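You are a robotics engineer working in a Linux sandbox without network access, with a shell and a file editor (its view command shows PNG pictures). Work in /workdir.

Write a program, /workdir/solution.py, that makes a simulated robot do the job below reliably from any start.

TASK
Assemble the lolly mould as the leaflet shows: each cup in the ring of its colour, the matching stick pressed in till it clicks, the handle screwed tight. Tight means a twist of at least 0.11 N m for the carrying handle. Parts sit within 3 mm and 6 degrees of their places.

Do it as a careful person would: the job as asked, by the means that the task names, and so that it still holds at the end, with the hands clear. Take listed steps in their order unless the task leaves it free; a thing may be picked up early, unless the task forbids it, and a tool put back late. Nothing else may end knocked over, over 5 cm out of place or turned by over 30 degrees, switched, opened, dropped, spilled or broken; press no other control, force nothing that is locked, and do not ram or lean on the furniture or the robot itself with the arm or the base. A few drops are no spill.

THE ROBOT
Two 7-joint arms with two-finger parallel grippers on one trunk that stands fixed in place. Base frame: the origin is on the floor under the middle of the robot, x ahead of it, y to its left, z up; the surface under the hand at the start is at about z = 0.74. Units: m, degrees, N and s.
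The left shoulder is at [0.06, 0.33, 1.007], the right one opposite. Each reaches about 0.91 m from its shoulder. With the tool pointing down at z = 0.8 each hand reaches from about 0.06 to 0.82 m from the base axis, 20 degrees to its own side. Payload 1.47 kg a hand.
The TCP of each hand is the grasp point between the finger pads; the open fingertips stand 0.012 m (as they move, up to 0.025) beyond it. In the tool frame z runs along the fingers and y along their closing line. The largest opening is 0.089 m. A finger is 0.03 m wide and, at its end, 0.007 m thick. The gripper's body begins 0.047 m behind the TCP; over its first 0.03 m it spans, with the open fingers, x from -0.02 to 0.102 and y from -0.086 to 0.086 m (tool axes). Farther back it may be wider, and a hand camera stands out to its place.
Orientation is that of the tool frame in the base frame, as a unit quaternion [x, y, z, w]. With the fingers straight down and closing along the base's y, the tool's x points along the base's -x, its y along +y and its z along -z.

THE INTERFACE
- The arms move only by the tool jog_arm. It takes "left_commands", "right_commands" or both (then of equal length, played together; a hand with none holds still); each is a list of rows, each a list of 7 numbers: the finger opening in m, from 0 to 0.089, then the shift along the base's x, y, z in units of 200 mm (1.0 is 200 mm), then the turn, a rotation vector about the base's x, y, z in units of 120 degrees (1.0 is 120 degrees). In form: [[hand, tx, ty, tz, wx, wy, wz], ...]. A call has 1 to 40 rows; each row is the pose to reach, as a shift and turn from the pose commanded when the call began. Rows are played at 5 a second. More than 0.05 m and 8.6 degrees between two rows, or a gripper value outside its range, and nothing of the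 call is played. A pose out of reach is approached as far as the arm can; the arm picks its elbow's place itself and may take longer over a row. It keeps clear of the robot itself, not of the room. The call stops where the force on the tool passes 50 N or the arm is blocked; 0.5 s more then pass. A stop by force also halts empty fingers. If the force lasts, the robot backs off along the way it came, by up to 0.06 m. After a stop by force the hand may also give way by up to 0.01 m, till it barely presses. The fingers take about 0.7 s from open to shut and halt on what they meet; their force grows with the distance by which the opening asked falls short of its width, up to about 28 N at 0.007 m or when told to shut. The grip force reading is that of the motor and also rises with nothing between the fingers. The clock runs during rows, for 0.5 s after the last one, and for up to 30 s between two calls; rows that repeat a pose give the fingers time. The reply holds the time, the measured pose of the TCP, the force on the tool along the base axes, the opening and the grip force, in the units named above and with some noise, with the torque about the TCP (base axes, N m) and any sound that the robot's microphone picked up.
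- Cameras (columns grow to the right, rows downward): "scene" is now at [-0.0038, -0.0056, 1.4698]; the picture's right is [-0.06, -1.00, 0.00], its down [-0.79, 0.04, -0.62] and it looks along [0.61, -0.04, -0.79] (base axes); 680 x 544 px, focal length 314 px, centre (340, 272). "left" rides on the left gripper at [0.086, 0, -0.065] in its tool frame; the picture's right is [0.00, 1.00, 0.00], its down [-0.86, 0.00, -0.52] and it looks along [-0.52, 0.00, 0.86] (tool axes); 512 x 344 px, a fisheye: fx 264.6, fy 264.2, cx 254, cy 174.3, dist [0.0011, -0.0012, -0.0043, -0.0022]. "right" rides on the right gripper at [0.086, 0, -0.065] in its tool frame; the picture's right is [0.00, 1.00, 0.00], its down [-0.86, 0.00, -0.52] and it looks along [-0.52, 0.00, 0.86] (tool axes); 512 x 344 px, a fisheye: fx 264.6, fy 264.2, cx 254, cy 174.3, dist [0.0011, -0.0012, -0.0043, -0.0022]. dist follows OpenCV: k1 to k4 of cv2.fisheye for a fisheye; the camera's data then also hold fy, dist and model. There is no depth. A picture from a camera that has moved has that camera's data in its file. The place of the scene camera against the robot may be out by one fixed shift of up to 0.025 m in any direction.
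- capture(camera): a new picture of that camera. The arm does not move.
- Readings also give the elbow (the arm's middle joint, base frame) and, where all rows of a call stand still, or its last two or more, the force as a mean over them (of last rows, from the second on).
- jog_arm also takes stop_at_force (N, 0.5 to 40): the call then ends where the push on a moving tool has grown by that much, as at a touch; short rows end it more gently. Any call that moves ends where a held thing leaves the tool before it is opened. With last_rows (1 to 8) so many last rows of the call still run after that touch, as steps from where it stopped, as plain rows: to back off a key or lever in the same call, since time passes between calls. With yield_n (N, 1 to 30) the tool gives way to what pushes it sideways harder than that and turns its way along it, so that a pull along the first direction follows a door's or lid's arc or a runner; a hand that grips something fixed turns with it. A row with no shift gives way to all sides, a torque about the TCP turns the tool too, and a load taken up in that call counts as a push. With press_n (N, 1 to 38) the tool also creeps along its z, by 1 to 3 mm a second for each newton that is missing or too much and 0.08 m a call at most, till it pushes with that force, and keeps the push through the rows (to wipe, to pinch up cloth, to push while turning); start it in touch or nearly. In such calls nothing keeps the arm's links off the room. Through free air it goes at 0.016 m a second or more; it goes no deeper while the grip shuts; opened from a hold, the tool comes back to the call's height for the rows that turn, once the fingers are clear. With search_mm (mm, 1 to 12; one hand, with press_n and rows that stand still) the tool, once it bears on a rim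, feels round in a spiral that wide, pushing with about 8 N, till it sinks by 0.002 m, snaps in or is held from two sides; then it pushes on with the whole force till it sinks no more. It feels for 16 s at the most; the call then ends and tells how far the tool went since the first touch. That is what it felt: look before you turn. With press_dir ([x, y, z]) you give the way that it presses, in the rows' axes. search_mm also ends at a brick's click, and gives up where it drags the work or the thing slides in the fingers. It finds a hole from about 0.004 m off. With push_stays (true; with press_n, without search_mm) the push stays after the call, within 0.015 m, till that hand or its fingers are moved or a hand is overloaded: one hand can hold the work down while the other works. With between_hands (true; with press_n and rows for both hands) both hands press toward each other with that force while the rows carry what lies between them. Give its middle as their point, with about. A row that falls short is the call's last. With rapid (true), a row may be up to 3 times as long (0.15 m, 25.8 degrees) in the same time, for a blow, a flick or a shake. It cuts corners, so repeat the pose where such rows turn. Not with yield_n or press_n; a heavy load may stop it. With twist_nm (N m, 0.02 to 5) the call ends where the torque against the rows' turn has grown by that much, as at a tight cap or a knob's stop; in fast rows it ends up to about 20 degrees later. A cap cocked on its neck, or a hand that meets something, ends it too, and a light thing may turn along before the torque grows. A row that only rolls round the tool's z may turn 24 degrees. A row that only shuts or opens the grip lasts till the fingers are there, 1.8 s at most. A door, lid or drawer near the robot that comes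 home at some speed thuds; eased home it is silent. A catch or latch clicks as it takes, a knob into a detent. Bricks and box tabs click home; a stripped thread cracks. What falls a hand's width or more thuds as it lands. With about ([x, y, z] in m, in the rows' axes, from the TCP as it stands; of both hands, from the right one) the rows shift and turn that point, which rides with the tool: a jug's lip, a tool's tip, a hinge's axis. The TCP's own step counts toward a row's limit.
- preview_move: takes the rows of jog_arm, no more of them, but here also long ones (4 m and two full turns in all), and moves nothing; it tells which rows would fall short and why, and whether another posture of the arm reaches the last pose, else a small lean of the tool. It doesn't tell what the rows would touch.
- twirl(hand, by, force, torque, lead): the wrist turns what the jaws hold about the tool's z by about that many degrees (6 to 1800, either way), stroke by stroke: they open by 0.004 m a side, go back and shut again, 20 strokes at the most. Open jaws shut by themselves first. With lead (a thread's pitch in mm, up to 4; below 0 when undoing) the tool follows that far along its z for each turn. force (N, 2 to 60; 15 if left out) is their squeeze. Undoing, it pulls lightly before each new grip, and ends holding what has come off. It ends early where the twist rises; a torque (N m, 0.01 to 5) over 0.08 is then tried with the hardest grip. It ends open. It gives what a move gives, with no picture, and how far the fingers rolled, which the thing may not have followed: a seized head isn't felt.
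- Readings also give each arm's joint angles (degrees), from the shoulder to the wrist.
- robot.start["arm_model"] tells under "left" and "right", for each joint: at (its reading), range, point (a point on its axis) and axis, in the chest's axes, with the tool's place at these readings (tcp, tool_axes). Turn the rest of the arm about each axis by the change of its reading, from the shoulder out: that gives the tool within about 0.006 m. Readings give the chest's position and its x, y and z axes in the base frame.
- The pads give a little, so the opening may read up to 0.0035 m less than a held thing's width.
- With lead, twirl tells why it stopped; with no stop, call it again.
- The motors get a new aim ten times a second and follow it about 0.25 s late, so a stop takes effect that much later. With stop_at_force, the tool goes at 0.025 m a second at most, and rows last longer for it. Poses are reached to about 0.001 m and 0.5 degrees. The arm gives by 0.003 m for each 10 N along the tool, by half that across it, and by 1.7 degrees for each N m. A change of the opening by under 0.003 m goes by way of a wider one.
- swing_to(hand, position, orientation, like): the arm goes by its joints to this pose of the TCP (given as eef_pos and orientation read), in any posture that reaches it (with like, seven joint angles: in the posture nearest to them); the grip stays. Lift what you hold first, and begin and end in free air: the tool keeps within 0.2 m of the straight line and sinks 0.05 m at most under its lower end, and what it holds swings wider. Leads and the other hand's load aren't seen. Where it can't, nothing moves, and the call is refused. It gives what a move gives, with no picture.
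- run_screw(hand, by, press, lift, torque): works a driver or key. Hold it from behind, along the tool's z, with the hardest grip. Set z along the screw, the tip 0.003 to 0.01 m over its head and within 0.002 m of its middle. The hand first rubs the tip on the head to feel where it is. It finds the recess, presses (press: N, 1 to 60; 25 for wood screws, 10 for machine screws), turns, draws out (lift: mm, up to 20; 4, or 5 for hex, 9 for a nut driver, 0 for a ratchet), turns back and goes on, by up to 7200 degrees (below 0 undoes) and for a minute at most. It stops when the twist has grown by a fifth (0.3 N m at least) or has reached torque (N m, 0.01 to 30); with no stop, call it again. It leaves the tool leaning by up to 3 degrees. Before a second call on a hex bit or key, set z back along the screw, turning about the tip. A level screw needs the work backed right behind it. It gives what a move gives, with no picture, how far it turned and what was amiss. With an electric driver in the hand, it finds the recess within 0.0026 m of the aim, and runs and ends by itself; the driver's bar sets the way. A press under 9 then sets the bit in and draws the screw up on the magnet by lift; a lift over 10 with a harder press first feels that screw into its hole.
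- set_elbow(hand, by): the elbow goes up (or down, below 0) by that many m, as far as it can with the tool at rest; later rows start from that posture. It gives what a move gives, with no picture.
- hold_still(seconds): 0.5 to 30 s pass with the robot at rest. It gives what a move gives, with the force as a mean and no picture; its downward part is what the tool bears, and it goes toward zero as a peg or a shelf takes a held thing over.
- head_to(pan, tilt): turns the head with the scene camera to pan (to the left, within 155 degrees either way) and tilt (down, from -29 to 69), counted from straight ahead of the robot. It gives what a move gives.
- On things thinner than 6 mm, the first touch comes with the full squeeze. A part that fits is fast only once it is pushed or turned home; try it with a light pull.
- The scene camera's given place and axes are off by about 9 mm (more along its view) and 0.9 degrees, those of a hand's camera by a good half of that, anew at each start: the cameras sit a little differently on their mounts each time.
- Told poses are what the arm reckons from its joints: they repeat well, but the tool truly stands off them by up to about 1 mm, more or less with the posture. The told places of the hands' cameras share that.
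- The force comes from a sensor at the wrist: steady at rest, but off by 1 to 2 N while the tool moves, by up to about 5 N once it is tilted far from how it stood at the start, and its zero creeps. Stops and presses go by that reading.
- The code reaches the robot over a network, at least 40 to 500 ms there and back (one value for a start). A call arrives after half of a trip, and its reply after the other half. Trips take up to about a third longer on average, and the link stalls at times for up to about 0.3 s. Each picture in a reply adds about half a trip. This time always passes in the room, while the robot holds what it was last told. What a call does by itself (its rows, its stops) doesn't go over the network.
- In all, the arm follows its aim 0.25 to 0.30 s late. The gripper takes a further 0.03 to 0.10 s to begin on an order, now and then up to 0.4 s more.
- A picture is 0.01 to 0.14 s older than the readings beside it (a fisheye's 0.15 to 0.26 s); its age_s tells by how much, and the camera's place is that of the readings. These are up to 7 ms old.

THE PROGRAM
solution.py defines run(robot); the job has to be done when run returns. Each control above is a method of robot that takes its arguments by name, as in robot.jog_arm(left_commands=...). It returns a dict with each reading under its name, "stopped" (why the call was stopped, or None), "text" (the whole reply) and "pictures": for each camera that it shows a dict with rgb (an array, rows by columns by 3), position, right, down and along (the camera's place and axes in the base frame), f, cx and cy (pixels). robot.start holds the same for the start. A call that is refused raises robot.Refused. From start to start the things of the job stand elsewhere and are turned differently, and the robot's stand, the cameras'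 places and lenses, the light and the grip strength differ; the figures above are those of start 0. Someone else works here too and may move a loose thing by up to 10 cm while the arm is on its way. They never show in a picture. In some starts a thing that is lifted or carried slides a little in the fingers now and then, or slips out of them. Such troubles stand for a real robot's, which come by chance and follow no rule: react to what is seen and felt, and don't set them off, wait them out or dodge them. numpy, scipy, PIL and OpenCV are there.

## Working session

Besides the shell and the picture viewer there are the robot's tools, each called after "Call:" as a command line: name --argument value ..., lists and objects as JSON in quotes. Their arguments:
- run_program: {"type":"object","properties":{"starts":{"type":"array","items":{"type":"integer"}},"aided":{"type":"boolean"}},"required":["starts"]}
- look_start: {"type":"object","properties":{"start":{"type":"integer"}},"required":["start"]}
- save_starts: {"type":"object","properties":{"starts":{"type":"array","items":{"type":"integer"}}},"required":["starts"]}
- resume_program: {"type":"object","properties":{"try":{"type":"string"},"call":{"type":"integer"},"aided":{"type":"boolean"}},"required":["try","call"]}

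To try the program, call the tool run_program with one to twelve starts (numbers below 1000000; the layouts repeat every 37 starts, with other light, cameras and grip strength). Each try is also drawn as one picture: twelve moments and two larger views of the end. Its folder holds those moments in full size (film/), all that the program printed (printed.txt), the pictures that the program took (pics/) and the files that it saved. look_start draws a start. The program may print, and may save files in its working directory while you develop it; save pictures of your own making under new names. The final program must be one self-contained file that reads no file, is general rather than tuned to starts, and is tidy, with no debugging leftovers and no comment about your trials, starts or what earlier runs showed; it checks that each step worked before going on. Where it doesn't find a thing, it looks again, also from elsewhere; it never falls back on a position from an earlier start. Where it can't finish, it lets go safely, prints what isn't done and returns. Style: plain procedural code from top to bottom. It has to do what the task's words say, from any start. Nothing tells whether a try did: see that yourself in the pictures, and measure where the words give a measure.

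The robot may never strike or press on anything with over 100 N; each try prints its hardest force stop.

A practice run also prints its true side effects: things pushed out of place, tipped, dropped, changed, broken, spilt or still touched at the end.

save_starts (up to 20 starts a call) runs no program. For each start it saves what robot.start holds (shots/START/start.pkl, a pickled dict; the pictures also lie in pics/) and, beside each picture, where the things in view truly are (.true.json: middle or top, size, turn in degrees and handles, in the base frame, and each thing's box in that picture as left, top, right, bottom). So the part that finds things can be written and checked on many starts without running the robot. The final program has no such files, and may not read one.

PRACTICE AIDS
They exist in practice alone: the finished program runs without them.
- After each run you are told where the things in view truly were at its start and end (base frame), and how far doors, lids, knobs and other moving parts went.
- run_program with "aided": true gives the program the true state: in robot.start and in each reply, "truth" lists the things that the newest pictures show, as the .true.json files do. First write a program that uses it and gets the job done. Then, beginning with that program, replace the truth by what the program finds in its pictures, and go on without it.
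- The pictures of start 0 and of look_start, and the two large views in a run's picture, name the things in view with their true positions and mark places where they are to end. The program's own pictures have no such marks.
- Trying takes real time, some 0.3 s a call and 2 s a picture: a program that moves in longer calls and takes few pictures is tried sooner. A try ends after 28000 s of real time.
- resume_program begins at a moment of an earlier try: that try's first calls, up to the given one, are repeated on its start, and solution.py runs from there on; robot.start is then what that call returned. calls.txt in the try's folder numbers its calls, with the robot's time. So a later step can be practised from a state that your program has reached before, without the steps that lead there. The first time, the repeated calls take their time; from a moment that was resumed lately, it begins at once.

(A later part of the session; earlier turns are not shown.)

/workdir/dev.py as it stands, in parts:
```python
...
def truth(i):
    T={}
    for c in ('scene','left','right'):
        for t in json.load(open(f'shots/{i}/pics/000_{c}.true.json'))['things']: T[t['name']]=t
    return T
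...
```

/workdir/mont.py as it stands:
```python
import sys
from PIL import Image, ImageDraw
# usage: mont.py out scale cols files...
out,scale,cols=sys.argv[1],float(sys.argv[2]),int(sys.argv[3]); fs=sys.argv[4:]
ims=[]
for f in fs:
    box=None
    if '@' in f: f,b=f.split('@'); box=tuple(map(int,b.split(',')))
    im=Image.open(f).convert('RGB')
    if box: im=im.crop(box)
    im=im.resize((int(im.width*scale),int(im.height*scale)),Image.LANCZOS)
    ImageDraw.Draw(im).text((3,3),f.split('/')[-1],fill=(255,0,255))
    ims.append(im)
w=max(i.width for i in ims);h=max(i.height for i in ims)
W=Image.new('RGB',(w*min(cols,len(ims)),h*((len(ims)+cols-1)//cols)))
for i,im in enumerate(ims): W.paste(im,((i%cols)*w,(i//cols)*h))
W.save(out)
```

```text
22.5 left [ 5.80000e-01 -8.00000e-02  9.40000e-01 -1.16012e+02  9.93500e+00] [14.4, 44.1, 34.5, 65.6, -14.2, 73.8, -72.0] None
aim [ 5.350e-01 -1.400e-02  9.400e-01 -3.591e+01  5.500e+01]
26.1 left [ 5.3600e-01 -1.3000e-02  9.4000e-01 -3.5802e+01  5.5009e+01] [-17.2, 25.4, 66.9, 135.4, 42.9, -33.7, -51.1] None
aim [ 6.110e-01 -3.700e-02  9.400e-01  4.409e+01  1.000e+01]
31.2 left [ 6.1100e-01 -3.6000e-02  9.4000e-01  4.3969e+01  1.0033e+01] [69.9, 55.3, -63.2, 64.1, 38.6, 80.3, 61.3] None
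aim [  0.656  -0.114   0.94  -57.521  10.   ]
41.2 right [  0.654  -0.114   0.94  -57.872  10.017] [13.8, 33.1, 13.4, 77.3, -18.3, 70.2, 89.2] None
aim [ 0.52  -0.14   0.94  22.479 55.   ]
45.0 right [ 0.519 -0.138  0.94  21.544 54.899] [20.6, -5.1, 1.6, 134.8, -175.3, 4.6, 175.7] None
aim [ 6.34000e-01 -6.20000e-02  9.40000e-01  1.02479e+02  1.00000e+01]
46.2 right [ 0.519 -0.138  0.94  21.544 54.899] [20.6, -5.0, 1.6, 134.8, -175.2, 4.6, 175.7] None

start 7: the program ran to its end; ended at 49 s after 27 calls; force stops 0; side effects: none; picture: runs/009_start7/film.png
truly, at the start (base frame, m): lolly stand middle [0.722, -0.035, 0.787], turned -20.0 degrees; red lolly cup middle [0.494, 0.123, 0.78], turned 106.0 degrees; orange lolly cup middle [0.47, -0.046, 0.78], turned -130.0 degrees; yellow lolly cup middle [0.665, 0.153, 0.789], turned -148.0 degrees; green lolly cup middle [0.472, 0.27, 0.755], turned -91.0 degrees; blue lolly cup middle [0.476, -0.108, 0.756], turned 85.0 degrees; purple lolly cup middle [0.762, 0.244, 0.789], turned -127.0 degrees; red lolly stick middle [0.721, -0.223, 0.81], turned -90.0 degrees; orange lolly stick middle [0.601, -0.287, 0.81], turned -90.0 degrees; yellow lolly stick middle [0.601, -0.223, 0.81], turned -90.0 degrees; green lolly stick middle [0.661, -0.287, 0.81], turned -90.0 degrees; blue lolly stick middle [0.661, -0.223, 0.81], turned -90.0 degrees; purple lolly stick middle [0.721, -0.287, 0.81], turned -90.0 degrees; carrying handle middle [0.476, -0.263, 0.752], turned -115.0 degrees; drying block middle [0.686, -0.255, 0.779], turned -90.0 degrees
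truly, at the end (base frame, m): lolly stand middle [0.722, -0.035, 0.787], turned -20.0 degrees; red lolly cup middle [0.494, 0.123, 0.78], turned 106.0 degrees; orange lolly cup middle [0.47, -0.046, 0.78], turned -130.0 degrees; yellow lolly cup middle [0.665, 0.153, 0.789], turned -148.0 degrees; green lolly cup middle [0.472, 0.27, 0.755], turned -91.0 degrees; blue lolly cup middle [0.476, -0.108, 0.756], turned 85.0 degrees; purple lolly cup middle [0.762, 0.244, 0.789], turned -127.0 degrees; red lolly stick middle [0.721, -0.223, 0.81], turned -90.0 degrees; orange lolly stick middle [0.601, -0.287, 0.81], turned -90.0 degrees; yellow lolly stick middle [0.601, -0.223, 0.81], turned -90.0 degrees; green lolly stick middle [0.661, -0.287, 0.81], turned -90.0 degrees; blue lolly stick middle [0.661, -0.223, 0.81], turned -90.0 degrees; purple lolly stick middle [0.721, -0.287, 0.81], turned -90.0 degrees; carrying handle middle [0.476, -0.263, 0.752], turned -115.0 degrees; white backdrop board middle [0.691, -0.03, 0.744], turned -90.0 degrees; drying block middle [0.686, -0.255, 0.779], turned -90.0 degrees
6.4 left [ 0.44   0.111  0.999  0.224 24.958] [18.1, -21.9, 15.9, 140.3, -12.0, 40.5, 41.9] None
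6.4 right [ 0.44  -0.33   1.     0.075 25.07 ] [14.9, -38.2, -14.3, 152.8, -14.3, 40.0, 10.6] None
9.2 left [ 0.439  0.33   1.    -0.273 24.959] [12.1, -37.9, -11.6, 153.0, -11.6, 39.7, 8.4] None
9.2 right [ 0.44  -0.11   1.     0.087 25.07 ] [21.3, -21.8, 13.1, 140.2, -13.9, 40.9, 43.1] None
11.6 left [ 0.621  0.33   1.    -0.313 39.984] [15.9, -4.0, -16.2, 134.1, -5.0, 9.8, 3.5] None
11.6 right [ 0.621 -0.111  1.     0.108 39.516] [10.7, 4.9, 12.5, 119.8, -41.4, 23.5, 56.5] None
14.4 left [ 0.62   0.109  1.     0.244 40.132] [21.7, 4.6, 1.4, 120.3, -41.4, 22.5, 57.5] None
14.4 right [ 0.62  -0.33   1.    -0.254 39.986] [3.4, -4.1, -3.4, 134.4, -1.8, 9.6, 1.7] None
aim [ 6.27000e-01 -1.10000e-02  9.40000e-01 -1.08871e+02  1.00000e+01]
21.9 left [ 6.27000e-01 -1.00000e-02  9.40000e-01 -1.08792e+02  9.87000e+00] [15.4, 40.9, 19.9, 66.2, -3.3, 72.6, -77.4] None
aim [ 6.0900e-01  2.8000e-02  9.4000e-01 -2.8871e+01  5.5000e+01]
25.5 left [ 6.0800e-01  2.8000e-02  9.3900e-01 -2.8628e+01  5.5142e+01] [-18.5, 35.2, 66.2, 123.3, 53.4, -36.5, -68.2] None
aim [6.5100e-01 3.3000e-02 9.4000e-01 5.1129e+01 1.0000e+01]
30.4 left [6.5100e-01 3.2000e-02 9.4000e-01 5.0997e+01 9.9110e+00] [63.6, 55.7, -64.5, 64.8, 40.0, 80.2, 60.7] None
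aim [  0.673  -0.085   0.94  -55.981  10.   ]
40.5 right [  0.673  -0.085   0.939 -55.804   9.859] [16.4, 40.1, 14.1, 66.2, -19.6, 74.2, 88.3] None
aim [ 0.604 -0.088  0.94  24.019 55.   ]
44.2 right [ 0.604 -0.088  0.94  23.784 55.109] [-7.1, 13.6, 28.5, 115.5, -155.6, 2.7, 148.6] None
aim [ 6.52000e-01 -3.80000e-02  9.40000e-01  1.04019e+02  1.00000e+01]
48.8 right [ 6.52000e-01 -3.70000e-02  9.41000e-01  1.04208e+02  1.01630e+01] [-12.8, 62.0, 75.3, 63.2, -50.0, 85.3, -57.4] None

start 8: the program ran to its end; ended at 47 s after 27 calls; force stops 0; side effects: none; picture: runs/009_start8/film.png
truly, at the start (base frame, m): lolly stand middle [0.626, -0.007, 0.787], turned 10.0 degrees; red lolly cup middle [0.583, 0.227, 0.789], turned 130.0 degrees; orange lolly cup middle [0.383, 0.295, 0.756], turned 67.0 degrees; yellow lolly cup middle [0.544, 0.154, 0.788], turned 90.0 degrees; green lolly cup middle [0.513, 0.259, 0.789], turned 103.0 degrees; blue lolly cup middle [0.437, 0.101, 0.788], turned -94.0 degrees; purple lolly cup middle [0.64, 0.29, 0.789], turned 93.0 degrees; red lolly stick middle [0.631, -0.229, 0.81], turned -88.0 degrees; orange lolly stick middle [0.513, -0.296, 0.81], turned -88.0 degrees; yellow lolly stick middle [0.511, -0.232, 0.81], turned -88.0 degrees; green lolly stick middle [0.573, -0.294, 0.81], turned -88.0 degrees; blue lolly stick middle [0.571, -0.23, 0.81], turned -88.0 degrees; purple lolly stick middle [0.633, -0.293, 0.81], turned -88.0 degrees; carrying handle middle [0.695, -0.179, 0.802], turned 66.0 degrees; white backdrop board middle [0.596, -0.037, 0.744], turned -88.0 degrees; tea towel middle [0.585, 0.447, 0.761], its own corners [[0.703, 0.467, 0.741], [0.576, 0.521, 0.741], [0.517,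 0.379, 0.741], [0.544, 0.337, 0.74]], 22% lying open
truly, at the end (base frame, m): lolly stand middle [0.626, -0.007, 0.787], turned 10.0 degrees; red lolly cup middle [0.583, 0.227, 0.789], turned 130.0 degrees; orange lolly cup middle [0.383, 0.295, 0.756], turned 67.0 degrees; yellow lolly cup middle [0.544, 0.154, 0.788], turned 90.0 degrees; green lolly cup middle [0.513, 0.259, 0.789], turned 103.0 degrees; blue lolly cup middle [0.437, 0.101, 0.788], turned -94.0 degrees; purple lolly cup middle [0.64, 0.29, 0.789], turned 93.0 degrees; red lolly stick middle [0.631, -0.229, 0.81], turned -88.0 degrees; orange lolly stick middle [0.513, -0.296, 0.81], turned -88.0 degrees; yellow lolly stick middle [0.511, -0.232, 0.81], turned -88.0 degrees; green lolly stick middle [0.573, -0.294, 0.81], turned -88.0 degrees; blue lolly stick middle [0.571, -0.23, 0.81], turned -88.0 degrees; purple lolly stick middle [0.633, -0.293, 0.81], turned -88.0 degrees; carrying handle middle [0.695, -0.179, 0.802], turned 66.0 degrees; white backdrop board middle [0.596, -0.037, 0.744], turned -88.0 degrees; drying block middle [0.597, -0.262, 0.779], turned -88.0 degrees
6.2 left [ 0.44   0.11   1.    -0.025 24.822] [6.7, -23.6, 26.5, 140.4, -4.6, 39.9, 36.1] None
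6.2 right [ 0.44  -0.33   1.     0.087 25.182] [2.3, -37.3, -2.2, 153.4, -2.4, 38.7, 1.8] None
8.4 left [ 0.439  0.331  1.    -0.199 25.07 ] [3.3, -37.5, -3.2, 153.2, -3.5, 39.2, 2.3] None
8.4 right [ 0.44  -0.11   1.    -0.224 25.07 ] [5.1, -24.3, 28.1, 140.6, -3.5, 39.8, 35.6] None
10.6 left [ 0.621  0.33   0.999  0.138 39.77 ] [4.8, -3.7, -4.8, 134.1, -0.6, 9.9, 0.6] None
10.6 right [ 0.62  -0.111  1.    -0.108 39.986] [-9.8, 5.7, 33.6, 119.7, -46.2, 24.4, 60.0] None
13.0 left [6.2000e-01 1.0900e-01 1.0010e+00 1.0000e-02 3.9986e+01] [11.0, 4.7, 12.4, 120.0, -42.9, 23.5, 57.9] None
13.0 right [ 6.1900e-01 -3.3000e-01  1.0000e+00  3.9000e-02  3.9986e+01] [-14.7, -4.3, 15.1, 134.5, 4.3, 9.7, -3.3] None
aim [ 6.1600e-01 -3.4000e-02  9.4000e-01 -1.1077e+02  1.0000e+01]
20.0 left [ 6.16000e-01 -3.40000e-02  9.40000e-01 -1.10781e+02  1.00850e+01] [11.1, 44.3, 32.0, 64.3, -12.4, 74.0, -72.8] None
aim [  0.515   0.059   0.94  -30.77   55.   ]
23.8 left [  0.514   0.059   0.94  -30.772  55.01 ] [-40.3, 14.8, 80.6, 149.8, 29.9, -33.1, -32.8] None
aim [6.450e-01 1.500e-02 9.400e-01 4.923e+01 1.000e+01]
29.2 left [6.4500e-01 1.4000e-02 9.3900e-01 4.9139e+01 1.0208e+01] [66.1, 62.1, -74.0, 61.5, 49.4, 85.4, 57.8] None
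aim [ 6.4400e-01 -2.9000e-02  9.4000e-01 -5.0288e+01  1.0000e+01]
39.1 right [ 6.4500e-01 -2.9000e-02  9.3900e-01 -5.0598e+01  1.0211e+01] [9.3, 43.2, 35.6, 66.7, -34.6, 77.7, 95.4] None
aim [ 0.513 -0.071  0.94  29.712 55.   ]
43.0 right [ 0.514 -0.072  0.94  29.945 55.04 ] [-68.6, 35.8, 94.7, 139.0, -128.8, 22.9, 99.2] None
aim [6.16000e-01 2.00000e-02 9.40000e-01 1.09712e+02 1.00000e+01]
46.6 right [6.17000e-01 2.10000e-02 9.40000e-01 1.09694e+02 9.89200e+00] [-7.8, 61.9, 75.9, 64.7, -50.5, 84.9, -56.5] None

start 11: the program ran to its end; ended at 45 s after 27 calls; force stops 0; side effects: none; picture: runs/009_start11/film.png
truly, at the start (base frame, m): lolly stand middle [0.692, 0.011, 0.787], turned -90.0 degrees; red lolly cup middle [0.541, 0.032, 0.788], turned 165.0 degrees; orange lolly cup middle [0.792, 0.187, 0.788], turned -39.0 degrees; yellow lolly cup middle [0.702, 0.212, 0.788], turned -68.0 degrees; green lolly cup middle [0.484, 0.173, 0.78], turned -162.0 degrees; blue lolly cup middle [0.488, 0.306, 0.755], turned -87.0 degrees; purple lolly cup middle [0.548, 0.179, 0.788], turned -5.0 degrees; red lolly stick middle [0.721, -0.182, 0.81], turned -90.0 degrees; orange lolly stick middle [0.601, -0.245, 0.81], turned -90.0 degrees; yellow lolly stick middle [0.601, -0.181, 0.81], turned -90.0 degrees; green lolly stick middle [0.661, -0.245, 0.81], turned -90.0 degrees; blue lolly stick middle [0.661, -0.181, 0.81], turned -90.0 degrees; purple lolly stick middle [0.721, -0.245, 0.81], turned -90.0 degrees; carrying handle middle [0.813, -0.225, 0.802], turned 86.0 degrees
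truly, at the end (base frame, m): lolly stand middle [0.692, 0.011, 0.787], turned -90.0 degrees; red lolly cup middle [0.541, 0.032, 0.788], turned 165.0 degrees; orange lolly cup middle [0.792, 0.187, 0.788], turned -39.0 degrees; yellow lolly cup middle [0.702, 0.212, 0.788], turned -68.0 degrees; green lolly cup middle [0.484, 0.173, 0.78], turned -162.0 degrees; blue lolly cup middle [0.488, 0.306, 0.755], turned -87.0 degrees; purple lolly cup middle [0.548, 0.179, 0.788], turned -5.0 degrees; red lolly stick middle [0.721, -0.182, 0.81], turned -90.0 degrees; orange lolly stick middle [0.601, -0.245, 0.81], turned -90.0 degrees; yellow lolly stick middle [0.601, -0.181, 0.81], turned -90.0 degrees; green lolly stick middle [0.661, -0.245, 0.81], turned -90.0 degrees; blue lolly stick middle [0.661, -0.181, 0.81], turned -90.0 degrees; purple lolly stick middle [0.721, -0.245, 0.81], turned -90.0 degrees; carrying handle middle [0.813, -0.225, 0.802], turned 86.0 degrees; white backdrop board middle [0.692, 0.011, 0.744], turned -90.0 degrees; drying block middle [0.686, -0.213, 0.779], turned -90.0 degrees
6.2 left [ 0.44   0.11   1.     0.048 24.374] [4.6, -23.7, 28.5, 139.7, -3.3, 40.8, 35.2] None
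6.2 right [ 0.441 -0.33   1.     0.112 24.958] [2.3, -37.0, -2.1, 153.1, -2.2, 38.8, 1.6] None
8.4 left [ 0.44   0.33   1.    -0.112 25.07 ] [1.8, -37.2, -1.7, 153.2, -1.8, 38.9, 1.3] None
8.4 right [ 0.44 -0.11  1.    0.   25.07] [5.0, -24.2, 28.1, 140.5, -3.5, 39.8, 35.4] None
10.5 left [6.2000e-01 3.2900e-01 9.9900e-01 3.9000e-02 4.0133e+01] [2.5, -3.8, -2.5, 134.5, -1.2, 9.2, 1.0] None
10.5 right [ 0.62  -0.111  1.    -0.108 39.731] [-9.9, 5.7, 33.7, 119.7, -45.7, 24.6, 59.6] None
12.7 left [ 0.62   0.11   1.001 -0.068 40.24 ] [8.5, 4.7, 14.8, 120.2, -43.5, 23.3, 58.4] None
12.7 right [ 0.619 -0.33   1.     0.147 40.24 ] [-15.2, -4.3, 15.6, 134.6, 5.0, 9.3, -4.0] None
aim [ 6.40000e-01  8.00000e-03  9.40000e-01 -1.06782e+02  1.00000e+01]
19.7 left [ 6.40000e-01  8.00000e-03  9.40000e-01 -1.06697e+02  9.75600e+00] [6.7, 44.5, 32.6, 64.1, -13.1, 74.7, -72.5] None
aim [  0.576   0.069   0.94  -26.782  55.   ]
23.0 left [  0.576   0.069   0.94  -26.691  54.959] [-30.7, 29.0, 73.6, 135.9, 47.3, -37.1, -57.7] None
aim [ 0.664  0.055  0.94  53.218 10.   ]
27.8 left [ 0.665  0.055  0.94  53.208 10.157] [61.3, 58.7, -68.2, 62.3, 43.6, 82.7, 59.7] None
aim [ 6.5600e-01 -3.8000e-02  9.4000e-01 -5.1651e+01  1.0000e+01]
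37.8 right [ 6.5600e-01 -3.8000e-02  9.4000e-01 -5.1789e+01  1.0315e+01] [10.9, 44.0, 32.2, 64.1, -32.8, 78.1, 94.3] None
aim [ 5.7800e-01 -5.1000e-02  9.4000e-01  2.8349e+01  5.5000e+01]
41.1 right [ 5.7800e-01 -5.1000e-02  9.4000e-01  2.8741e+01  5.4782e+01] [-21.8, 15.6, 46.8, 118.5, -146.0, 4.9, 134.0] None
aim [6.31000e-01 8.00000e-03 9.40000e-01 1.08349e+02 1.00000e+01]
45.1 right [6.3100e-01 8.0000e-03 9.4000e-01 1.0806e+02 1.0033e+01] [-7.6, 62.0, 74.5, 62.4, -49.9, 85.1, -57.4] None

start 12: the program ran to its end; ended at 41 s after 27 calls; force stops 0; side effects: none; picture: runs/009_start12/film.png
truly, at the start (base frame, m): lolly stand middle [0.633, -0.041, 0.787], turned -92.0 degrees; red lolly cup middle [0.489, 0.0, 0.788], turned 166.0 degrees; orange lolly cup middle [0.542, 0.17, 0.788], turned -109.0 degrees; yellow lolly cup middle [0.837, -0.1, 0.755], turned -73.0 degrees; green lolly cup middle [0.647, 0.119, 0.788], turned 123.0 degrees; blue lolly cup middle [0.488, 0.087, 0.788], turned -79.0 degrees; purple lolly cup middle [0.76, 0.171, 0.788], turned -165.0 degrees; red lolly stick middle [0.657, -0.234, 0.81], turned -92.0 degrees; orange lolly stick middle [0.535, -0.295, 0.81], turned -92.0 degrees; yellow lolly stick middle [0.537, -0.231, 0.81], turned -92.0 degrees; green lolly stick middle [0.595, -0.296, 0.81], turned -92.0 degrees; blue lolly stick middle [0.597, -0.233, 0.81], turned -92.0 degrees; purple lolly stick middle [0.655, -0.298, 0.81], turned -92.0 degrees; carrying handle middle [0.515, -0.171, 0.802], turned 19.0 degrees; drying block middle [0.621, -0.265, 0.779], turned -92.0 degrees; white backdrop board middle [0.633, -0.041, 0.744], turned -92.0 degrees
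truly, at the end (base frame, m): lolly stand middle [0.633, -0.041, 0.787], turned -92.0 degrees; red lolly cup middle [0.489, 0.0, 0.788], turned 166.0 degrees; orange lolly cup middle [0.542, 0.17, 0.788], turned -109.0 degrees; yellow lolly cup middle [0.837, -0.1, 0.755], turned -73.0 degrees; green lolly cup middle [0.647, 0.119, 0.788], turned 123.0 degrees; blue lolly cup middle [0.488, 0.087, 0.788], turned -79.0 degrees; purple lolly cup middle [0.76, 0.171, 0.788], turned -165.0 degrees; red lolly stick middle [0.657, -0.234, 0.81], turned -92.0 degrees; orange lolly stick middle [0.535, -0.295, 0.81], turned -92.0 degrees; yellow lolly stick middle [0.537, -0.231, 0.81], turned -92.0 degrees; green lolly stick middle [0.595, -0.296, 0.81], turned -92.0 degrees; blue lolly stick middle [0.597, -0.233, 0.81], turned -92.0 degrees; purple lolly stick middle [0.655, -0.298, 0.81], turned -92.0 degrees; carrying handle middle [0.515, -0.171, 0.802], turned 19.0 degrees; white backdrop board middle [0.633, -0.041, 0.744], turned -92.0 degrees; drying block middle [0.621, -0.265, 0.779], turned -92.0 degrees
6.5 left [ 0.44   0.11   1.     0.137 24.958] [20.3, -21.5, 14.0, 139.9, -13.6, 40.9, 43.1] None
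6.5 right [ 0.44  -0.33   1.    -0.323 24.959] [14.4, -38.1, -13.5, 152.9, -14.8, 40.1, 11.4] None
8.8 left [ 0.439  0.33   1.    -0.    25.07 ] [13.5, -38.2, -12.8, 153.1, -13.5, 39.8, 10.1] None
8.8 right [ 0.44  -0.11   1.     0.137 25.07 ] [21.6, -21.6, 12.7, 140.1, -13.9, 40.8, 43.1] None
10.9 left [ 0.621  0.33   1.    -0.    39.77 ] [18.5, -4.0, -18.8, 134.0, -4.5, 10.1, 3.4] None
10.9 right [ 0.621 -0.11   0.999  0.116 39.624] [11.0, 5.0, 12.2, 119.9, -41.7, 23.1, 57.0] None
13.3 left [ 0.619  0.11   1.    -0.    39.986] [24.1, 4.5, -1.1, 120.4, -40.7, 22.5, 56.5] None
13.3 right [ 6.1900e-01 -3.3000e-01  1.0000e+00  2.9000e-02  4.0133e+01] [3.7, -4.2, -3.9, 134.5, -1.7, 9.6, 1.2] None
aim [ 6.05000e-01 -5.60000e-02  9.40000e-01 -1.12922e+02  1.00000e+01]
20.3 left [ 6.05000e-01 -5.60000e-02  9.39000e-01 -1.12933e+02  1.05040e+01] [20.8, 42.5, 18.7, 63.5, -2.3, 73.5, -77.7] None
aim [ 5.2400e-01  2.9000e-02  9.4000e-01 -3.2922e+01  5.5000e+01]
24.1 left [ 5.2500e-01  3.0000e-02  9.4000e-01 -3.3320e+01  5.4411e+01] [33.4, 5.1, -0.2, 122.7, 176.2, 2.2, -176.3] None
aim [ 6.3500e-01 -1.0000e-02  9.4000e-01  4.7078e+01  1.0000e+01]
25.0 left [ 5.2500e-01  3.0000e-02  9.4000e-01 -3.3468e+01  5.4426e+01] [33.4, 5.1, -0.2, 122.7, 176.2, 2.2, -176.3] None
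aim [  0.65   -0.064   0.94  -53.235  10.   ]
35.8 right [  0.65   -0.064   0.94  -53.357  10.009] [16.8, 37.1, 16.4, 71.4, -20.8, 72.9, 89.5] None
aim [ 0.517 -0.099  0.94  26.765 55.   ]
39.5 right [ 0.516 -0.098  0.94  26.367 54.885] [25.4, -2.4, 1.2, 131.9, -176.6, 4.3, 176.6] None
aim [ 6.25000e-01 -1.30000e-02  9.40000e-01  1.06765e+02  1.00000e+01]
40.4 right [ 0.517 -0.098  0.94  26.367 54.885] [25.3, -2.3, 1.3, 131.8, -176.5, 4.4, 176.5] None

start 13: the program ran to its end; ended at 41 s after 27 calls; force stops 0; side effects: none; picture: runs/009_start13/film.png
truly, at the start (base frame, m): lolly stand middle [0.651, -0.168, 0.787], turned -87.0 degrees; red lolly cup middle [0.479, -0.221, 0.788], turned 147.0 degrees; orange lolly cup middle [0.5, 0.155, 0.789], turned -118.0 degrees; yellow lolly cup middle [0.731, 0.077, 0.789], turned 8.0 degrees; green lolly cup middle [0.752, 0.161, 0.789], turned -150.0 degrees; blue lolly cup middle [0.41, -0.017, 0.756], turned 75.0 degrees; purple lolly cup middle [0.477, 0.071, 0.789], turned 129.0 degrees; red lolly stick middle [0.651, -0.328, 0.81], turned -90.0 degrees; orange lolly stick middle [0.531, -0.391, 0.81], turned -90.0 degrees; yellow lolly stick middle [0.531, -0.327, 0.81], turned -90.0 degrees; green lolly stick middle [0.591, -0.391, 0.81], turned -90.0 degrees; blue lolly stick middle [0.591, -0.328, 0.81], turned -90.0 degrees; purple lolly stick middle [0.651, -0.391, 0.81], turned -90.0 degrees; carrying handle middle [0.769, -0.42, 0.802], turned -141.0 degrees; drying block middle [0.616, -0.36, 0.779], turned -90.0 degrees; white backdrop board middle [0.622, -0.135, 0.744], turned -90.0 degrees
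truly, at the end (base frame, m): lolly stand middle [0.651, -0.168, 0.787], turned -87.0 degrees; red lolly cup middle [0.479, -0.221, 0.788], turned 147.0 degrees; orange lolly cup middle [0.5, 0.155, 0.789], turned -118.0 degrees; yellow lolly cup middle [0.731, 0.077, 0.789], turned 8.0 degrees; green lolly cup middle [0.752, 0.161, 0.789], turned -150.0 degrees; blue lolly cup middle [0.41, -0.017, 0.756], turned 75.0 degrees; purple lolly cup middle [0.477, 0.071, 0.789], turned 129.0 degrees; red lolly stick middle [0.651, -0.328, 0.81], turned -90.0 degrees; orange lolly stick middle [0.531, -0.391, 0.81], turned -90.0 degrees; yellow lolly stick middle [0.531, -0.327, 0.81], turned -90.0 degrees; green lolly stick middle [0.591, -0.391, 0.81], turned -90.0 degrees; blue lolly stick middle [0.591, -0.328, 0.81], turned -90.0 degrees; purple lolly stick middle [0.651, -0.392, 0.81], turned -90.0 degrees; carrying handle middle [0.769, -0.42, 0.802], turned -141.0 degrees; white backdrop board middle [0.622, -0.135, 0.744], turned -90.0 degrees; drying block middle [0.616, -0.36, 0.779], turned -90.0 degrees
6.3 left [ 0.44   0.11   1.     0.199 24.821] [0.0, -25.2, 32.8, 140.2, 0.5, 40.1, 32.6] None
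6.3 right [ 0.44  -0.33   1.     0.261 24.957] [13.6, -38.0, -12.7, 152.8, -13.8, 40.1, 10.1] None
8.9 left [ 0.44   0.33   1.    -0.062 25.07 ] [-1.8, -37.2, 1.9, 153.2, 1.6, 38.9, -1.2] None
8.9 right [ 0.44  -0.11   1.     0.137 25.07 ] [20.1, -21.8, 14.1, 140.3, -13.1, 40.6, 42.6] None
11.0 left [ 6.2000e-01  3.3000e-01  1.0000e+00 -3.9000e-02  3.9878e+01] [-2.1, -3.9, 2.2, 134.2, 1.2, 9.8, -1.0] None
11.0 right [ 0.62 -0.11  1.   -0.47 39.77] [9.2, 4.9, 14.2, 119.8, -42.7, 23.7, 58.1] None
13.4 left [ 0.62   0.11   1.     0.068 39.986] [3.9, 4.9, 19.5, 120.1, -43.8, 23.5, 58.7] None
13.4 right [ 0.62  -0.33   1.     0.255 39.878] [2.1, -4.1, -2.1, 134.4, 0.1, 9.8, -0.4] None
aim [ 5.55000e-01 -1.19000e-01  9.40000e-01 -1.20119e+02  1.00000e+01]
20.8 left [ 5.55000e-01 -1.20000e-01  9.39000e-01 -1.20378e+02  1.00800e+01] [16.8, 47.4, 39.6, 62.4, -18.9, 75.5, -70.6] None
aim [  0.552  -0.085   0.94  -40.119  55.   ]
24.2 left [  0.552  -0.084   0.94  -40.034  55.079] [21.8, 21.2, 24.8, 126.5, 23.2, -23.5, -25.7] None
aim [ 0.587 -0.082  0.94  39.881 10.   ]
27.8 left [ 0.586 -0.082  0.941 39.805  9.986] [73.6, 60.2, -69.3, 59.7, 45.4, 84.5, 60.1] None
aim [  0.663  -0.194   0.94  -64.671  10.   ]
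36.7 right [  0.664  -0.194   0.94  -64.843   9.769] [7.1, 29.8, 12.0, 82.2, -16.9, 68.2, 88.5] None
aim [ 0.526 -0.202  0.94  15.329 55.   ]
40.4 right [ 0.525 -0.2    0.94  14.7   54.872] [20.5, -7.9, -5.8, 137.9, -173.5, 5.0, 172.8] None
aim [ 0.648 -0.139  0.94  95.329 10.   ]
41.3 right [ 0.526 -0.2    0.94  14.592 54.979] [20.5, -7.9, -5.8, 137.8, -173.4, 5.0, 172.7] None

start 17: the program ran to its end; ended at 49 s after 27 calls; force stops 0; side effects: none; picture: runs/009_start17/film.png
truly, at the start (base frame, m): lolly stand middle [0.457, -0.092, 0.785], turned -176.0 degrees; red lolly cup middle [0.649, 0.055, 0.788], turned 71.0 degrees; orange lolly cup middle [0.498, 0.06, 0.788], turned -100.0 degrees; yellow lolly cup middle [0.654, -0.131, 0.788], turned 140.0 degrees; green lolly cup middle [0.49, 0.215, 0.789], turned -174.0 degrees; blue lolly cup middle [0.723, 0.122, 0.789], turned -82.0 degrees; purple lolly cup middle [0.528, 0.129, 0.789], turned 159.0 degrees; red lolly stick middle [0.671, -0.273, 0.81], turned -90.0 degrees; orange lolly stick middle [0.551, -0.337, 0.81], turned -90.0 degrees; yellow lolly stick middle [0.551, -0.273, 0.81], turned -90.0 degrees; green lolly stick middle [0.611, -0.337, 0.81], turned -90.0 degrees; blue lolly stick middle [0.611, -0.273, 0.81], turned -90.0 degrees; purple lolly stick middle [0.671, -0.337, 0.81], turned -90.0 degrees; carrying handle middle [0.723, -0.416, 0.802], turned -41.0 degrees; drying block middle [0.636, -0.305, 0.779], turned -90.0 degrees; white backdrop board middle [0.641, -0.08, 0.744], turned -90.0 degrees
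truly, at the end (base frame, m): lolly stand middle [0.457, -0.092, 0.785], turned -176.0 degrees; red lolly cup middle [0.649, 0.055, 0.788], turned 71.0 degrees; orange lolly cup middle [0.498, 0.06, 0.788], turned -100.0 degrees; yellow lolly cup middle [0.654, -0.131, 0.788], turned 140.0 degrees; green lolly cup middle [0.49, 0.215, 0.789], turned -174.0 degrees; blue lolly cup middle [0.723, 0.122, 0.789], turned -82.0 degrees; purple lolly cup middle [0.528, 0.129, 0.789], turned 159.0 degrees; red lolly stick middle [0.671, -0.273, 0.81], turned -90.0 degrees; orange lolly stick middle [0.551, -0.337, 0.81], turned -90.0 degrees; yellow lolly stick middle [0.551, -0.273, 0.81], turned -90.0 degrees; green lolly stick middle [0.611, -0.337, 0.81], turned -90.0 degrees; blue lolly stick middle [0.611, -0.273, 0.81], turned -90.0 degrees; purple lolly stick middle [0.671, -0.337, 0.81], turned -90.0 degrees; carrying handle middle [0.723, -0.416, 0.802], turned -41.0 degrees; white backdrop board middle [0.641, -0.08, 0.744], turned -90.0 degrees; drying block middle [0.636, -0.305, 0.779], turned -90.0 degrees
6.4 left [ 0.439  0.11   1.     0.087 25.405] [-0.7, -25.9, 33.5, 140.8, 0.9, 39.4, 32.3] None
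6.4 right [ 0.44 -0.33  1.   -0.05 25.07] [14.4, -38.1, -13.6, 152.9, -14.7, 39.9, 11.0] None
9.9 left [ 0.44   0.33   1.     0.    24.958] [-2.3, -37.1, 2.1, 153.1, 2.1, 39.1, -1.6] None
9.9 right [ 0.44  -0.111  1.    -0.05  25.182] [21.0, -21.6, 13.2, 140.1, -14.1, 40.9, 43.3] None
13.2 left [ 0.62   0.33   1.     0.078 39.624] [-3.6, -4.0, 3.6, 134.1, -0.2, 10.3, 0.3] None
13.2 right [ 0.62  -0.109  1.    -0.069 39.731] [10.4, 4.9, 13.1, 119.9, -42.2, 23.5, 57.5] None
16.0 left [ 0.62   0.109  1.    -0.323 40.132] [3.3, 5.0, 20.2, 120.0, -44.1, 23.4, 58.5] None
16.0 right [ 0.62  -0.33   1.     0.068 40.24 ] [3.3, -4.1, -3.3, 134.5, -1.1, 9.4, 0.7] None
aim [ 4.39000e-01 -1.16000e-01  9.40000e-01 -1.26748e+02  1.00000e+01]
24.1 left [ 4.39000e-01 -1.16000e-01  9.40000e-01 -1.26308e+02  1.00040e+01] [12.4, 27.5, 41.4, 93.6, -9.0, 62.9, -72.2] None
aim [ 3.7500e-01 -4.0000e-03  9.4000e-01 -4.6748e+01  5.5000e+01]
27.8 left [ 3.7500e-01 -4.0000e-03  9.4000e-01 -4.6519e+01  5.4805e+01] [-5.6, -24.8, 59.9, 147.2, 139.9, 12.1, -120.2] None
aim [ 0.482 -0.076  0.94  33.252 10.   ]
32.1 left [ 0.482 -0.075  0.94  33.101 10.098] [-77.5, -57.1, 95.6, 90.6, 49.6, 78.1, 49.3] None
aim [  0.477  -0.115   0.94  -49.057  10.   ]
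41.2 right [  0.477  -0.114   0.94  -48.875  10.16 ] [-0.2, 0.6, 32.0, 121.6, -12.5, 57.0, 87.4] None
aim [ 0.448 -0.097  0.94  30.943 55.   ]
44.8 right [ 0.448 -0.098  0.94  30.809 55.135] [-54.8, -30.6, 68.7, 161.8, -47.3, -44.8, 52.4] None
aim [ 4.46000e-01 -6.40000e-02  9.40000e-01  1.10943e+02  1.00000e+01]
48.7 right [ 4.46000e-01 -6.30000e-02  9.40000e-01  1.11114e+02  1.00640e+01] [21.5, 29.8, 11.1, 81.8, -175.2, -67.1, 98.2] None

start 18: the program ran to its end; ended at 46 s after 27 calls; force stops 0; side effects: none; picture: runs/009_start18/film.png
truly, at the start (base frame, m): lolly stand middle [0.716, -0.089, 0.787], turned 5.0 degrees; red lolly cup middle [0.631, 0.063, 0.788], turned -72.0 degrees; orange lolly cup middle [0.69, 0.12, 0.789], turned 87.0 degrees; yellow lolly cup middle [0.455, 0.081, 0.78], turned -142.0 degrees; green lolly cup middle [0.793, 0.09, 0.788], turned 134.0 degrees; blue lolly cup middle [0.539, 0.234, 0.789], turned 94.0 degrees; purple lolly cup middle [0.803, 0.248, 0.789], turned -134.0 degrees; red lolly stick middle [0.721, -0.273, 0.81], turned -90.0 degrees; orange lolly stick middle [0.601, -0.337, 0.81], turned -90.0 degrees; yellow lolly stick middle [0.601, -0.273, 0.81], turned -90.0 degrees; green lolly stick middle [0.661, -0.337, 0.81], turned -90.0 degrees; blue lolly stick middle [0.661, -0.273, 0.81], turned -90.0 degrees; purple lolly stick middle [0.721, -0.337, 0.81], turned -90.0 degrees; carrying handle middle [0.901, -0.3, 0.751], turned -58.0 degrees; white backdrop board middle [0.691, -0.08, 0.744], turned -90.0 degrees; tea towel middle [0.635, 0.397, 0.761], its own corners [[0.753, 0.417, 0.741], [0.626, 0.471, 0.741], [0.567, 0.33, 0.741], [0.594, 0.286, 0.74]], 22% lying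 open
truly, at the end (base frame, m): lolly stand middle [0.716, -0.089, 0.787], turned 5.0 degrees; red lolly cup middle [0.631, 0.063, 0.788], turned -72.0 degrees; orange lolly cup middle [0.69, 0.12, 0.789], turned 87.0 degrees; yellow lolly cup middle [0.455, 0.081, 0.78], turned -142.0 degrees; green lolly cup middle [0.793, 0.09, 0.788], turned 134.0 degrees; blue lolly cup middle [0.539, 0.234, 0.789], turned 94.0 degrees; purple lolly cup middle [0.803, 0.248, 0.789], turned -134.0 degrees; red lolly stick middle [0.721, -0.273, 0.81], turned -90.0 degrees; orange lolly stick middle [0.601, -0.337, 0.81], turned -90.0 degrees; yellow lolly stick middle [0.601, -0.273, 0.81], turned -90.0 degrees; green lolly stick middle [0.661, -0.337, 0.81], turned -90.0 degrees; blue lolly stick middle [0.661, -0.273, 0.81], turned -90.0 degrees; purple lolly stick middle [0.721, -0.337, 0.81], turned -90.0 degrees; carrying handle middle [0.901, -0.3, 0.751], turned -58.0 degrees; white backdrop board middle [0.691, -0.08, 0.744], turned -90.0 degrees; drying block middle [0.686, -0.305, 0.779], turned -90.0 degrees
6.4 left [ 0.44   0.11   1.    -0.112 24.822] [0.3, -25.0, 32.5, 140.2, 0.1, 39.9, 32.6] None
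6.4 right [ 0.44  -0.33   1.    -0.162 25.07 ] [15.3, -38.0, -14.3, 152.8, -15.4, 40.1, 11.8] None
8.8 left [ 0.44   0.331  1.     0.199 24.958] [-1.6, -37.1, 1.3, 153.0, 1.6, 39.1, -1.1] None
8.8 right [ 0.44  -0.11   1.     0.137 24.958] [20.7, -21.7, 13.5, 140.2, -13.3, 40.8, 42.6] None
10.9 left [ 6.2000e-01  3.3000e-01  1.0000e+00 -2.9000e-02  4.0133e+01] [-2.2, -4.1, 2.2, 134.5, -0.2, 9.4, 0.2] None
10.9 right [ 0.62  -0.111  1.    -0.    40.133] [9.9, 4.7, 13.2, 120.2, -43.0, 23.0, 58.1] None
13.2 left [6.1900e-01 1.0900e-01 1.0000e+00 2.9000e-02 4.0133e+01] [4.2, 4.9, 19.1, 120.2, -43.7, 23.2, 58.7] None
13.2 right [ 6.2000e-01 -3.2900e-01  1.0000e+00  3.9000e-02  3.9878e+01] [3.1, -4.0, -3.0, 134.3, -0.5, 9.8, 0.5] None
aim [ 6.06000e-01 -4.80000e-02  9.40000e-01 -1.12567e+02  1.00000e+01]
21.3 left [ 6.060e-01 -4.800e-02  9.390e-01 -1.127e+02  9.805e+00] [9.6, 46.0, 38.0, 64.0, -17.4, 75.0, -71.0] None
aim [ 6.0700e-01 -1.9000e-02  9.4000e-01 -3.2567e+01  5.5000e+01]
24.6 left [ 6.0700e-01 -1.9000e-02  9.4000e-01 -3.2587e+01  5.4982e+01] [16.3, 21.8, 22.8, 125.2, 23.8, -22.8, -26.0] None
aim [ 6.3200e-01 -7.0000e-03  9.4000e-01  4.7433e+01  1.0000e+01]
28.2 left [ 6.3200e-01 -7.0000e-03  9.4100e-01  4.7633e+01  1.0220e+01] [67.5, 59.2, -69.3, 62.1, 44.7, 83.3, 59.9] None
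aim [  0.692  -0.126   0.94  -59.828  10.   ]
37.9 right [  0.692  -0.126   0.94  -59.999  10.089] [15.3, 40.9, 9.8, 64.2, -17.0, 74.9, 87.1] None
aim [ 0.594 -0.134  0.94  20.172 55.   ]
41.4 right [ 0.594 -0.134  0.94  19.89  54.953] [-4.4, 8.3, 23.2, 120.1, -168.8, 2.7, 165.5] None
aim [ 6.74000e-01 -7.60000e-02  9.40000e-01  1.00172e+02  1.00000e+01]
46.0 right [ 6.74000e-01 -7.50000e-02  9.39000e-01  1.00357e+02  1.01950e+01] [-15.3, 62.4, 74.5, 61.4, -49.8, 85.5, -58.1] None

start 21: the program ran to its end; ended at 51 s after 27 calls; force stops 0; side effects: none; picture: runs/009_start21/film.png
truly, at the start (base frame, m): lolly stand middle [0.684, 0.036, 0.787], turned 127.0 degrees; red lolly cup middle [0.451, -0.033, 0.78], turned -123.0 degrees; orange lolly cup middle [0.486, 0.335, 0.789], turned 54.0 degrees; yellow lolly cup middle [0.528, 0.126, 0.788], turned -30.0 degrees; green lolly cup middle [0.745, 0.326, 0.789], turned 176.0 degrees; blue lolly cup middle [0.433, 0.162, 0.78], turned -150.0 degrees; purple lolly cup middle [0.503, 0.234, 0.789], turned -95.0 degrees; red lolly stick middle [0.671, -0.173, 0.81], turned -90.0 degrees; orange lolly stick middle [0.551, -0.237, 0.81], turned -90.0 degrees; yellow lolly stick middle [0.551, -0.173, 0.81], turned -90.0 degrees; green lolly stick middle [0.611, -0.237, 0.81], turned -90.0 degrees; blue lolly stick middle [0.611, -0.173, 0.81], turned -90.0 degrees; purple lolly stick middle [0.671, -0.237, 0.81], turned -90.0 degrees; carrying handle middle [0.818, -0.166, 0.794], turned 50.0 degrees; white backdrop board middle [0.641, 0.02, 0.744], turned -90.0 degrees; tea towel middle [0.584, 0.497, 0.761], its own corners [[0.703, 0.517, 0.741], [0.576, 0.571, 0.741], [0.517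, 0.429, 0.741], [0.544, 0.386, 0.74]], 22% lying open
truly, at the end (base frame, m): lolly stand middle [0.684, 0.036, 0.787], turned 127.0 degrees; red lolly cup middle [0.451, -0.033, 0.78], turned -123.0 degrees; orange lolly cup middle [0.486, 0.335, 0.789], turned 54.0 degrees; yellow lolly cup middle [0.528, 0.126, 0.788], turned -30.0 degrees; green lolly cup middle [0.745, 0.326, 0.789], turned 176.0 degrees; blue lolly cup middle [0.433, 0.162, 0.78], turned -150.0 degrees; purple lolly cup middle [0.503, 0.234, 0.789], turned -95.0 degrees; red lolly stick middle [0.671, -0.173, 0.81], turned -90.0 degrees; orange lolly stick middle [0.551, -0.237, 0.81], turned -90.0 degrees; yellow lolly stick middle [0.551, -0.173, 0.81], turned -90.0 degrees; green lolly stick middle [0.611, -0.237, 0.81], turned -90.0 degrees; blue lolly stick middle [0.611, -0.173, 0.81], turned -90.0 degrees; purple lolly stick middle [0.671, -0.237, 0.81], turned -90.0 degrees; carrying handle middle [0.818, -0.166, 0.794], turned 50.0 degrees; white backdrop board middle [0.641, 0.02, 0.744], turned -90.0 degrees; drying block middle [0.636, -0.205, 0.779], turned -90.0 degrees
6.4 left [ 0.44   0.11   1.    -0.385 24.959] [7.6, -23.5, 25.7, 140.4, -4.8, 39.8, 36.1] None
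6.4 right [ 0.441 -0.33   1.    -0.136 24.822] [2.6, -36.9, -2.4, 152.9, -2.7, 39.1, 2.2] None
9.2 left [ 0.44   0.33   0.999  0.074 24.822] [3.7, -37.2, -3.5, 153.1, -4.0, 39.3, 3.0] None
9.2 right [ 0.439 -0.11   1.     0.361 24.958] [5.8, -23.9, 27.4, 140.3, -3.8, 40.1, 35.4] None
12.0 left [ 0.621  0.33   1.     0.068 40.133] [5.4, -3.9, -5.5, 134.2, -0.9, 9.6, 0.8] None
12.0 right [ 0.621 -0.11   0.999 -0.108 40.24 ] [-9.0, 5.9, 32.8, 119.6, -47.1, 24.3, 61.0] None
14.9 left [ 0.62   0.109  1.     0.068 40.133] [11.3, 4.7, 11.9, 120.1, -42.8, 23.0, 58.2] None
14.9 right [ 6.1900e-01 -3.3000e-01  1.0000e+00  3.9000e-02  4.0133e+01] [-14.0, -4.3, 14.3, 134.5, 4.0, 9.6, -3.0] None
aim [ 6.50000e-01  2.20000e-02  9.40000e-01 -1.05228e+02  1.00000e+01]
23.4 left [ 6.50000e-01  2.20000e-02  9.40000e-01 -1.05248e+02  9.81800e+00] [6.5, 43.8, 30.2, 64.4, -11.4, 73.8, -73.5] None
aim [  0.567   0.091   0.94  -25.228  55.   ]
27.1 left [  0.567   0.091   0.939 -25.26   54.864] [-39.2, 42.9, 86.2, 136.6, 53.6, -48.3, -73.1] None
aim [ 0.673  0.071  0.94  54.772 10.   ]
33.0 left [ 0.674  0.072  0.94  54.619 10.314] [60.6, 61.8, -73.5, 61.7, 48.9, 84.7, 58.0] None
aim [ 6.4100e-01 -1.9000e-02  9.4000e-01 -4.9607e+01  1.0000e+01]
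42.4 right [ 6.4100e-01 -1.9000e-02  9.4000e-01 -4.9985e+01  1.0215e+01] [10.6, 43.4, 35.2, 66.2, -34.3, 78.0, 95.5] None
aim [ 5.7200e-01 -3.0000e-02  9.4000e-01  3.0393e+01  5.5000e+01]
46.2 right [ 5.7200e-01 -3.0000e-02  9.4000e-01  3.0324e+01  5.4401e+01] [-18.9, 16.6, 45.8, 117.8, -141.3, 4.9, 129.2] None
aim [6.15000e-01 2.50000e-02 9.40000e-01 1.10393e+02 1.00000e+01]
50.6 right [6.14000e-01 2.60000e-02 9.40000e-01 1.10711e+02 1.04110e+01] [-7.2, 62.0, 75.7, 64.4, -50.0, 84.9, -57.4] None

start 23: the program ran to its end; ended at 42 s after 27 calls; force stops 0; side effects: none; picture: runs/009_start23/film.png
truly, at the start (base frame, m): lolly stand middle [0.632, 0.002, 0.786], turned -90.0 degrees; red lolly cup middle [0.429, -0.007, 0.756], turned -76.0 degrees; orange lolly cup middle [0.625, 0.262, 0.788], turned -168.0 degrees; yellow lolly cup middle [0.681, 0.178, 0.788], turned -78.0 degrees; green lolly cup middle [0.696, 0.302, 0.788], turned 75.0 degrees; blue lolly cup middle [0.434, 0.086, 0.78], turned -117.0 degrees; purple lolly cup middle [0.492, 0.17, 0.788], turned 138.0 degrees; red lolly stick middle [0.662, -0.192, 0.81], turned -90.0 degrees; orange lolly stick middle [0.541, -0.255, 0.81], turned -90.0 degrees; yellow lolly stick middle [0.542, -0.191, 0.81], turned -90.0 degrees; green lolly stick middle [0.601, -0.255, 0.81], turned -90.0 degrees; blue lolly stick middle [0.602, -0.191, 0.81], turned -90.0 degrees; purple lolly stick middle [0.661, -0.256, 0.81], turned -90.0 degrees; carrying handle middle [0.42, -0.268, 0.752], turned -121.0 degrees; drying block middle [0.626, -0.223, 0.779], turned -90.0 degrees; white backdrop board middle [0.632, 0.002, 0.744], turned -90.0 degrees
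truly, at the end (base frame, m): lolly stand middle [0.632, 0.002, 0.786], turned -90.0 degrees; red lolly cup middle [0.429, -0.007, 0.756], turned -76.0 degrees; orange lolly cup middle [0.625, 0.262, 0.788], turned -168.0 degrees; yellow lolly cup middle [0.681, 0.178, 0.788], turned -78.0 degrees; green lolly cup middle [0.696, 0.302, 0.788], turned 75.0 degrees; blue lolly cup middle [0.434, 0.086, 0.78], turned -117.0 degrees; purple lolly cup middle [0.492, 0.17, 0.788], turned 138.0 degrees; red lolly stick middle [0.662, -0.192, 0.81], turned -90.0 degrees; orange lolly stick middle [0.541, -0.255, 0.81], turned -90.0 degrees; yellow lolly stick middle [0.542, -0.191, 0.81], turned -90.0 degrees; green lolly stick middle [0.601, -0.255, 0.81], turned -90.0 degrees; blue lolly stick middle [0.602, -0.191, 0.81], turned -90.0 degrees; purple lolly stick middle [0.661, -0.256, 0.81], turned -90.0 degrees; carrying handle middle [0.42, -0.268, 0.752], turned -121.0 degrees; white backdrop board middle [0.632, 0.002, 0.744], turned -90.0 degrees; drying block middle [0.626, -0.223, 0.779], turned -90.0 degrees
6.4 left [ 0.44   0.109  1.     0.112 24.958] [24.6, -21.2, 10.0, 139.9, -15.8, 41.2, 44.7] None
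6.4 right [ 0.439 -0.33   1.     0.286 25.069] [16.4, -38.6, -15.5, 152.9, -16.5, 40.4, 12.1] None
9.3 left [ 0.44   0.331  1.    -0.025 24.958] [18.1, -38.7, -17.1, 152.7, -17.8, 40.7, 13.3] None
9.3 right [ 4.400e-01 -1.100e-01  1.000e+00  2.500e-02  2.507e+01] [23.5, -21.4, 11.0, 140.1, -15.0, 41.0, 44.0] None
11.9 left [ 0.62   0.329  1.    -0.176 39.878] [24.5, -4.4, -24.9, 134.2, -7.0, 10.0, 5.2] None
11.9 right [ 0.62  -0.111  1.    -0.186 39.986] [13.2, 4.8, 10.0, 120.0, -42.6, 23.4, 57.9] None
14.8 left [ 0.62   0.11   1.     0.108 40.133] [29.5, 4.5, -6.6, 120.5, -40.2, 22.2, 56.3] None
14.8 right [ 6.200e-01 -3.300e-01  1.001e+00  3.900e-02  3.977e+01] [5.9, -4.1, -6.0, 134.1, -1.2, 10.1, 0.8] None
aim [ 6.22000e-01 -2.60000e-02  9.40000e-01 -1.09831e+02  1.00000e+01]
23.3 left [ 6.22000e-01 -2.60000e-02  9.39000e-01 -1.09976e+02  9.79200e+00] [21.2, 41.6, 13.2, 63.8, 1.0, 73.8, -79.2] None
aim [  0.519   0.067   0.94  -29.831  55.   ]
27.5 left [  0.521   0.068   0.941 -30.531  55.017] [16.3, 0.7, 13.8, 128.2, 176.0, 4.0, -176.5] None
aim [6.5100e-01 2.5000e-02 9.4000e-01 5.0169e+01 1.0000e+01]
33.1 left [ 0.604  0.041  0.94  20.91  26.073] [37.6, 60.8, -1.5, 29.8, 158.8, -75.7, -119.3] None
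aim [ 6.5100e-01 -2.1000e-02  9.4000e-01 -4.9868e+01  1.0000e+01]
38.9 right [  0.563  -0.177   1.013 -48.258   7.334] [5.8, 7.4, 14.9, 101.5, -9.4, 69.0, 71.9] None
aim [ 0.52  -0.063  0.94  30.132 55.   ]
40.2 right [  0.563  -0.178   1.013 -48.258   7.334] [5.8, 7.4, 14.8, 101.5, -9.4, 69.0, 71.9] None
aim [6.22000e-01 3.00000e-02 9.40000e-01 1.10132e+02 1.00000e+01]
41.5 right [  0.563  -0.176   1.013 -48.258   7.334] [5.8, 7.5, 14.9, 101.4, -9.4, 69.1, 72.1] None
```

```bash
cd /workdir
grep -h -i -B1 -A3 "fall short\|would" runs/00[3-8]*/printed.txt | cut -c1-420 | head -30; ls runs/009_start1/ runs/009_start1/pics | head -50 | tr '\n' ' '; python mont.py v/a.png 1 4 runs/009_start7/pics/*[0-9]_{left,right}.png
```

```text
runs/009_start1/: calls.txt film film.png pics printed.txt solution.py truth.json  runs/009_start1/pics: 000_left.json 000_left.png 000_right.json 000_right.png 000_scene.json 000_scene.png 004_left.json 004_left.png 005_right.json 005_right.png 007_left.json 007_left.png 008_right.json 008_right.png 011_left.json 011_left.png 012_right.json 012_right.png 015_left.json 015_left.png 016_right.json 016_right.png 020_left.json 020_left.png 022_left.json 022_left.png 025_left.json 025_left.png 029_right.json 029_right.png 031_right.json 031_right.png 034_right.json 034_right.png 
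```

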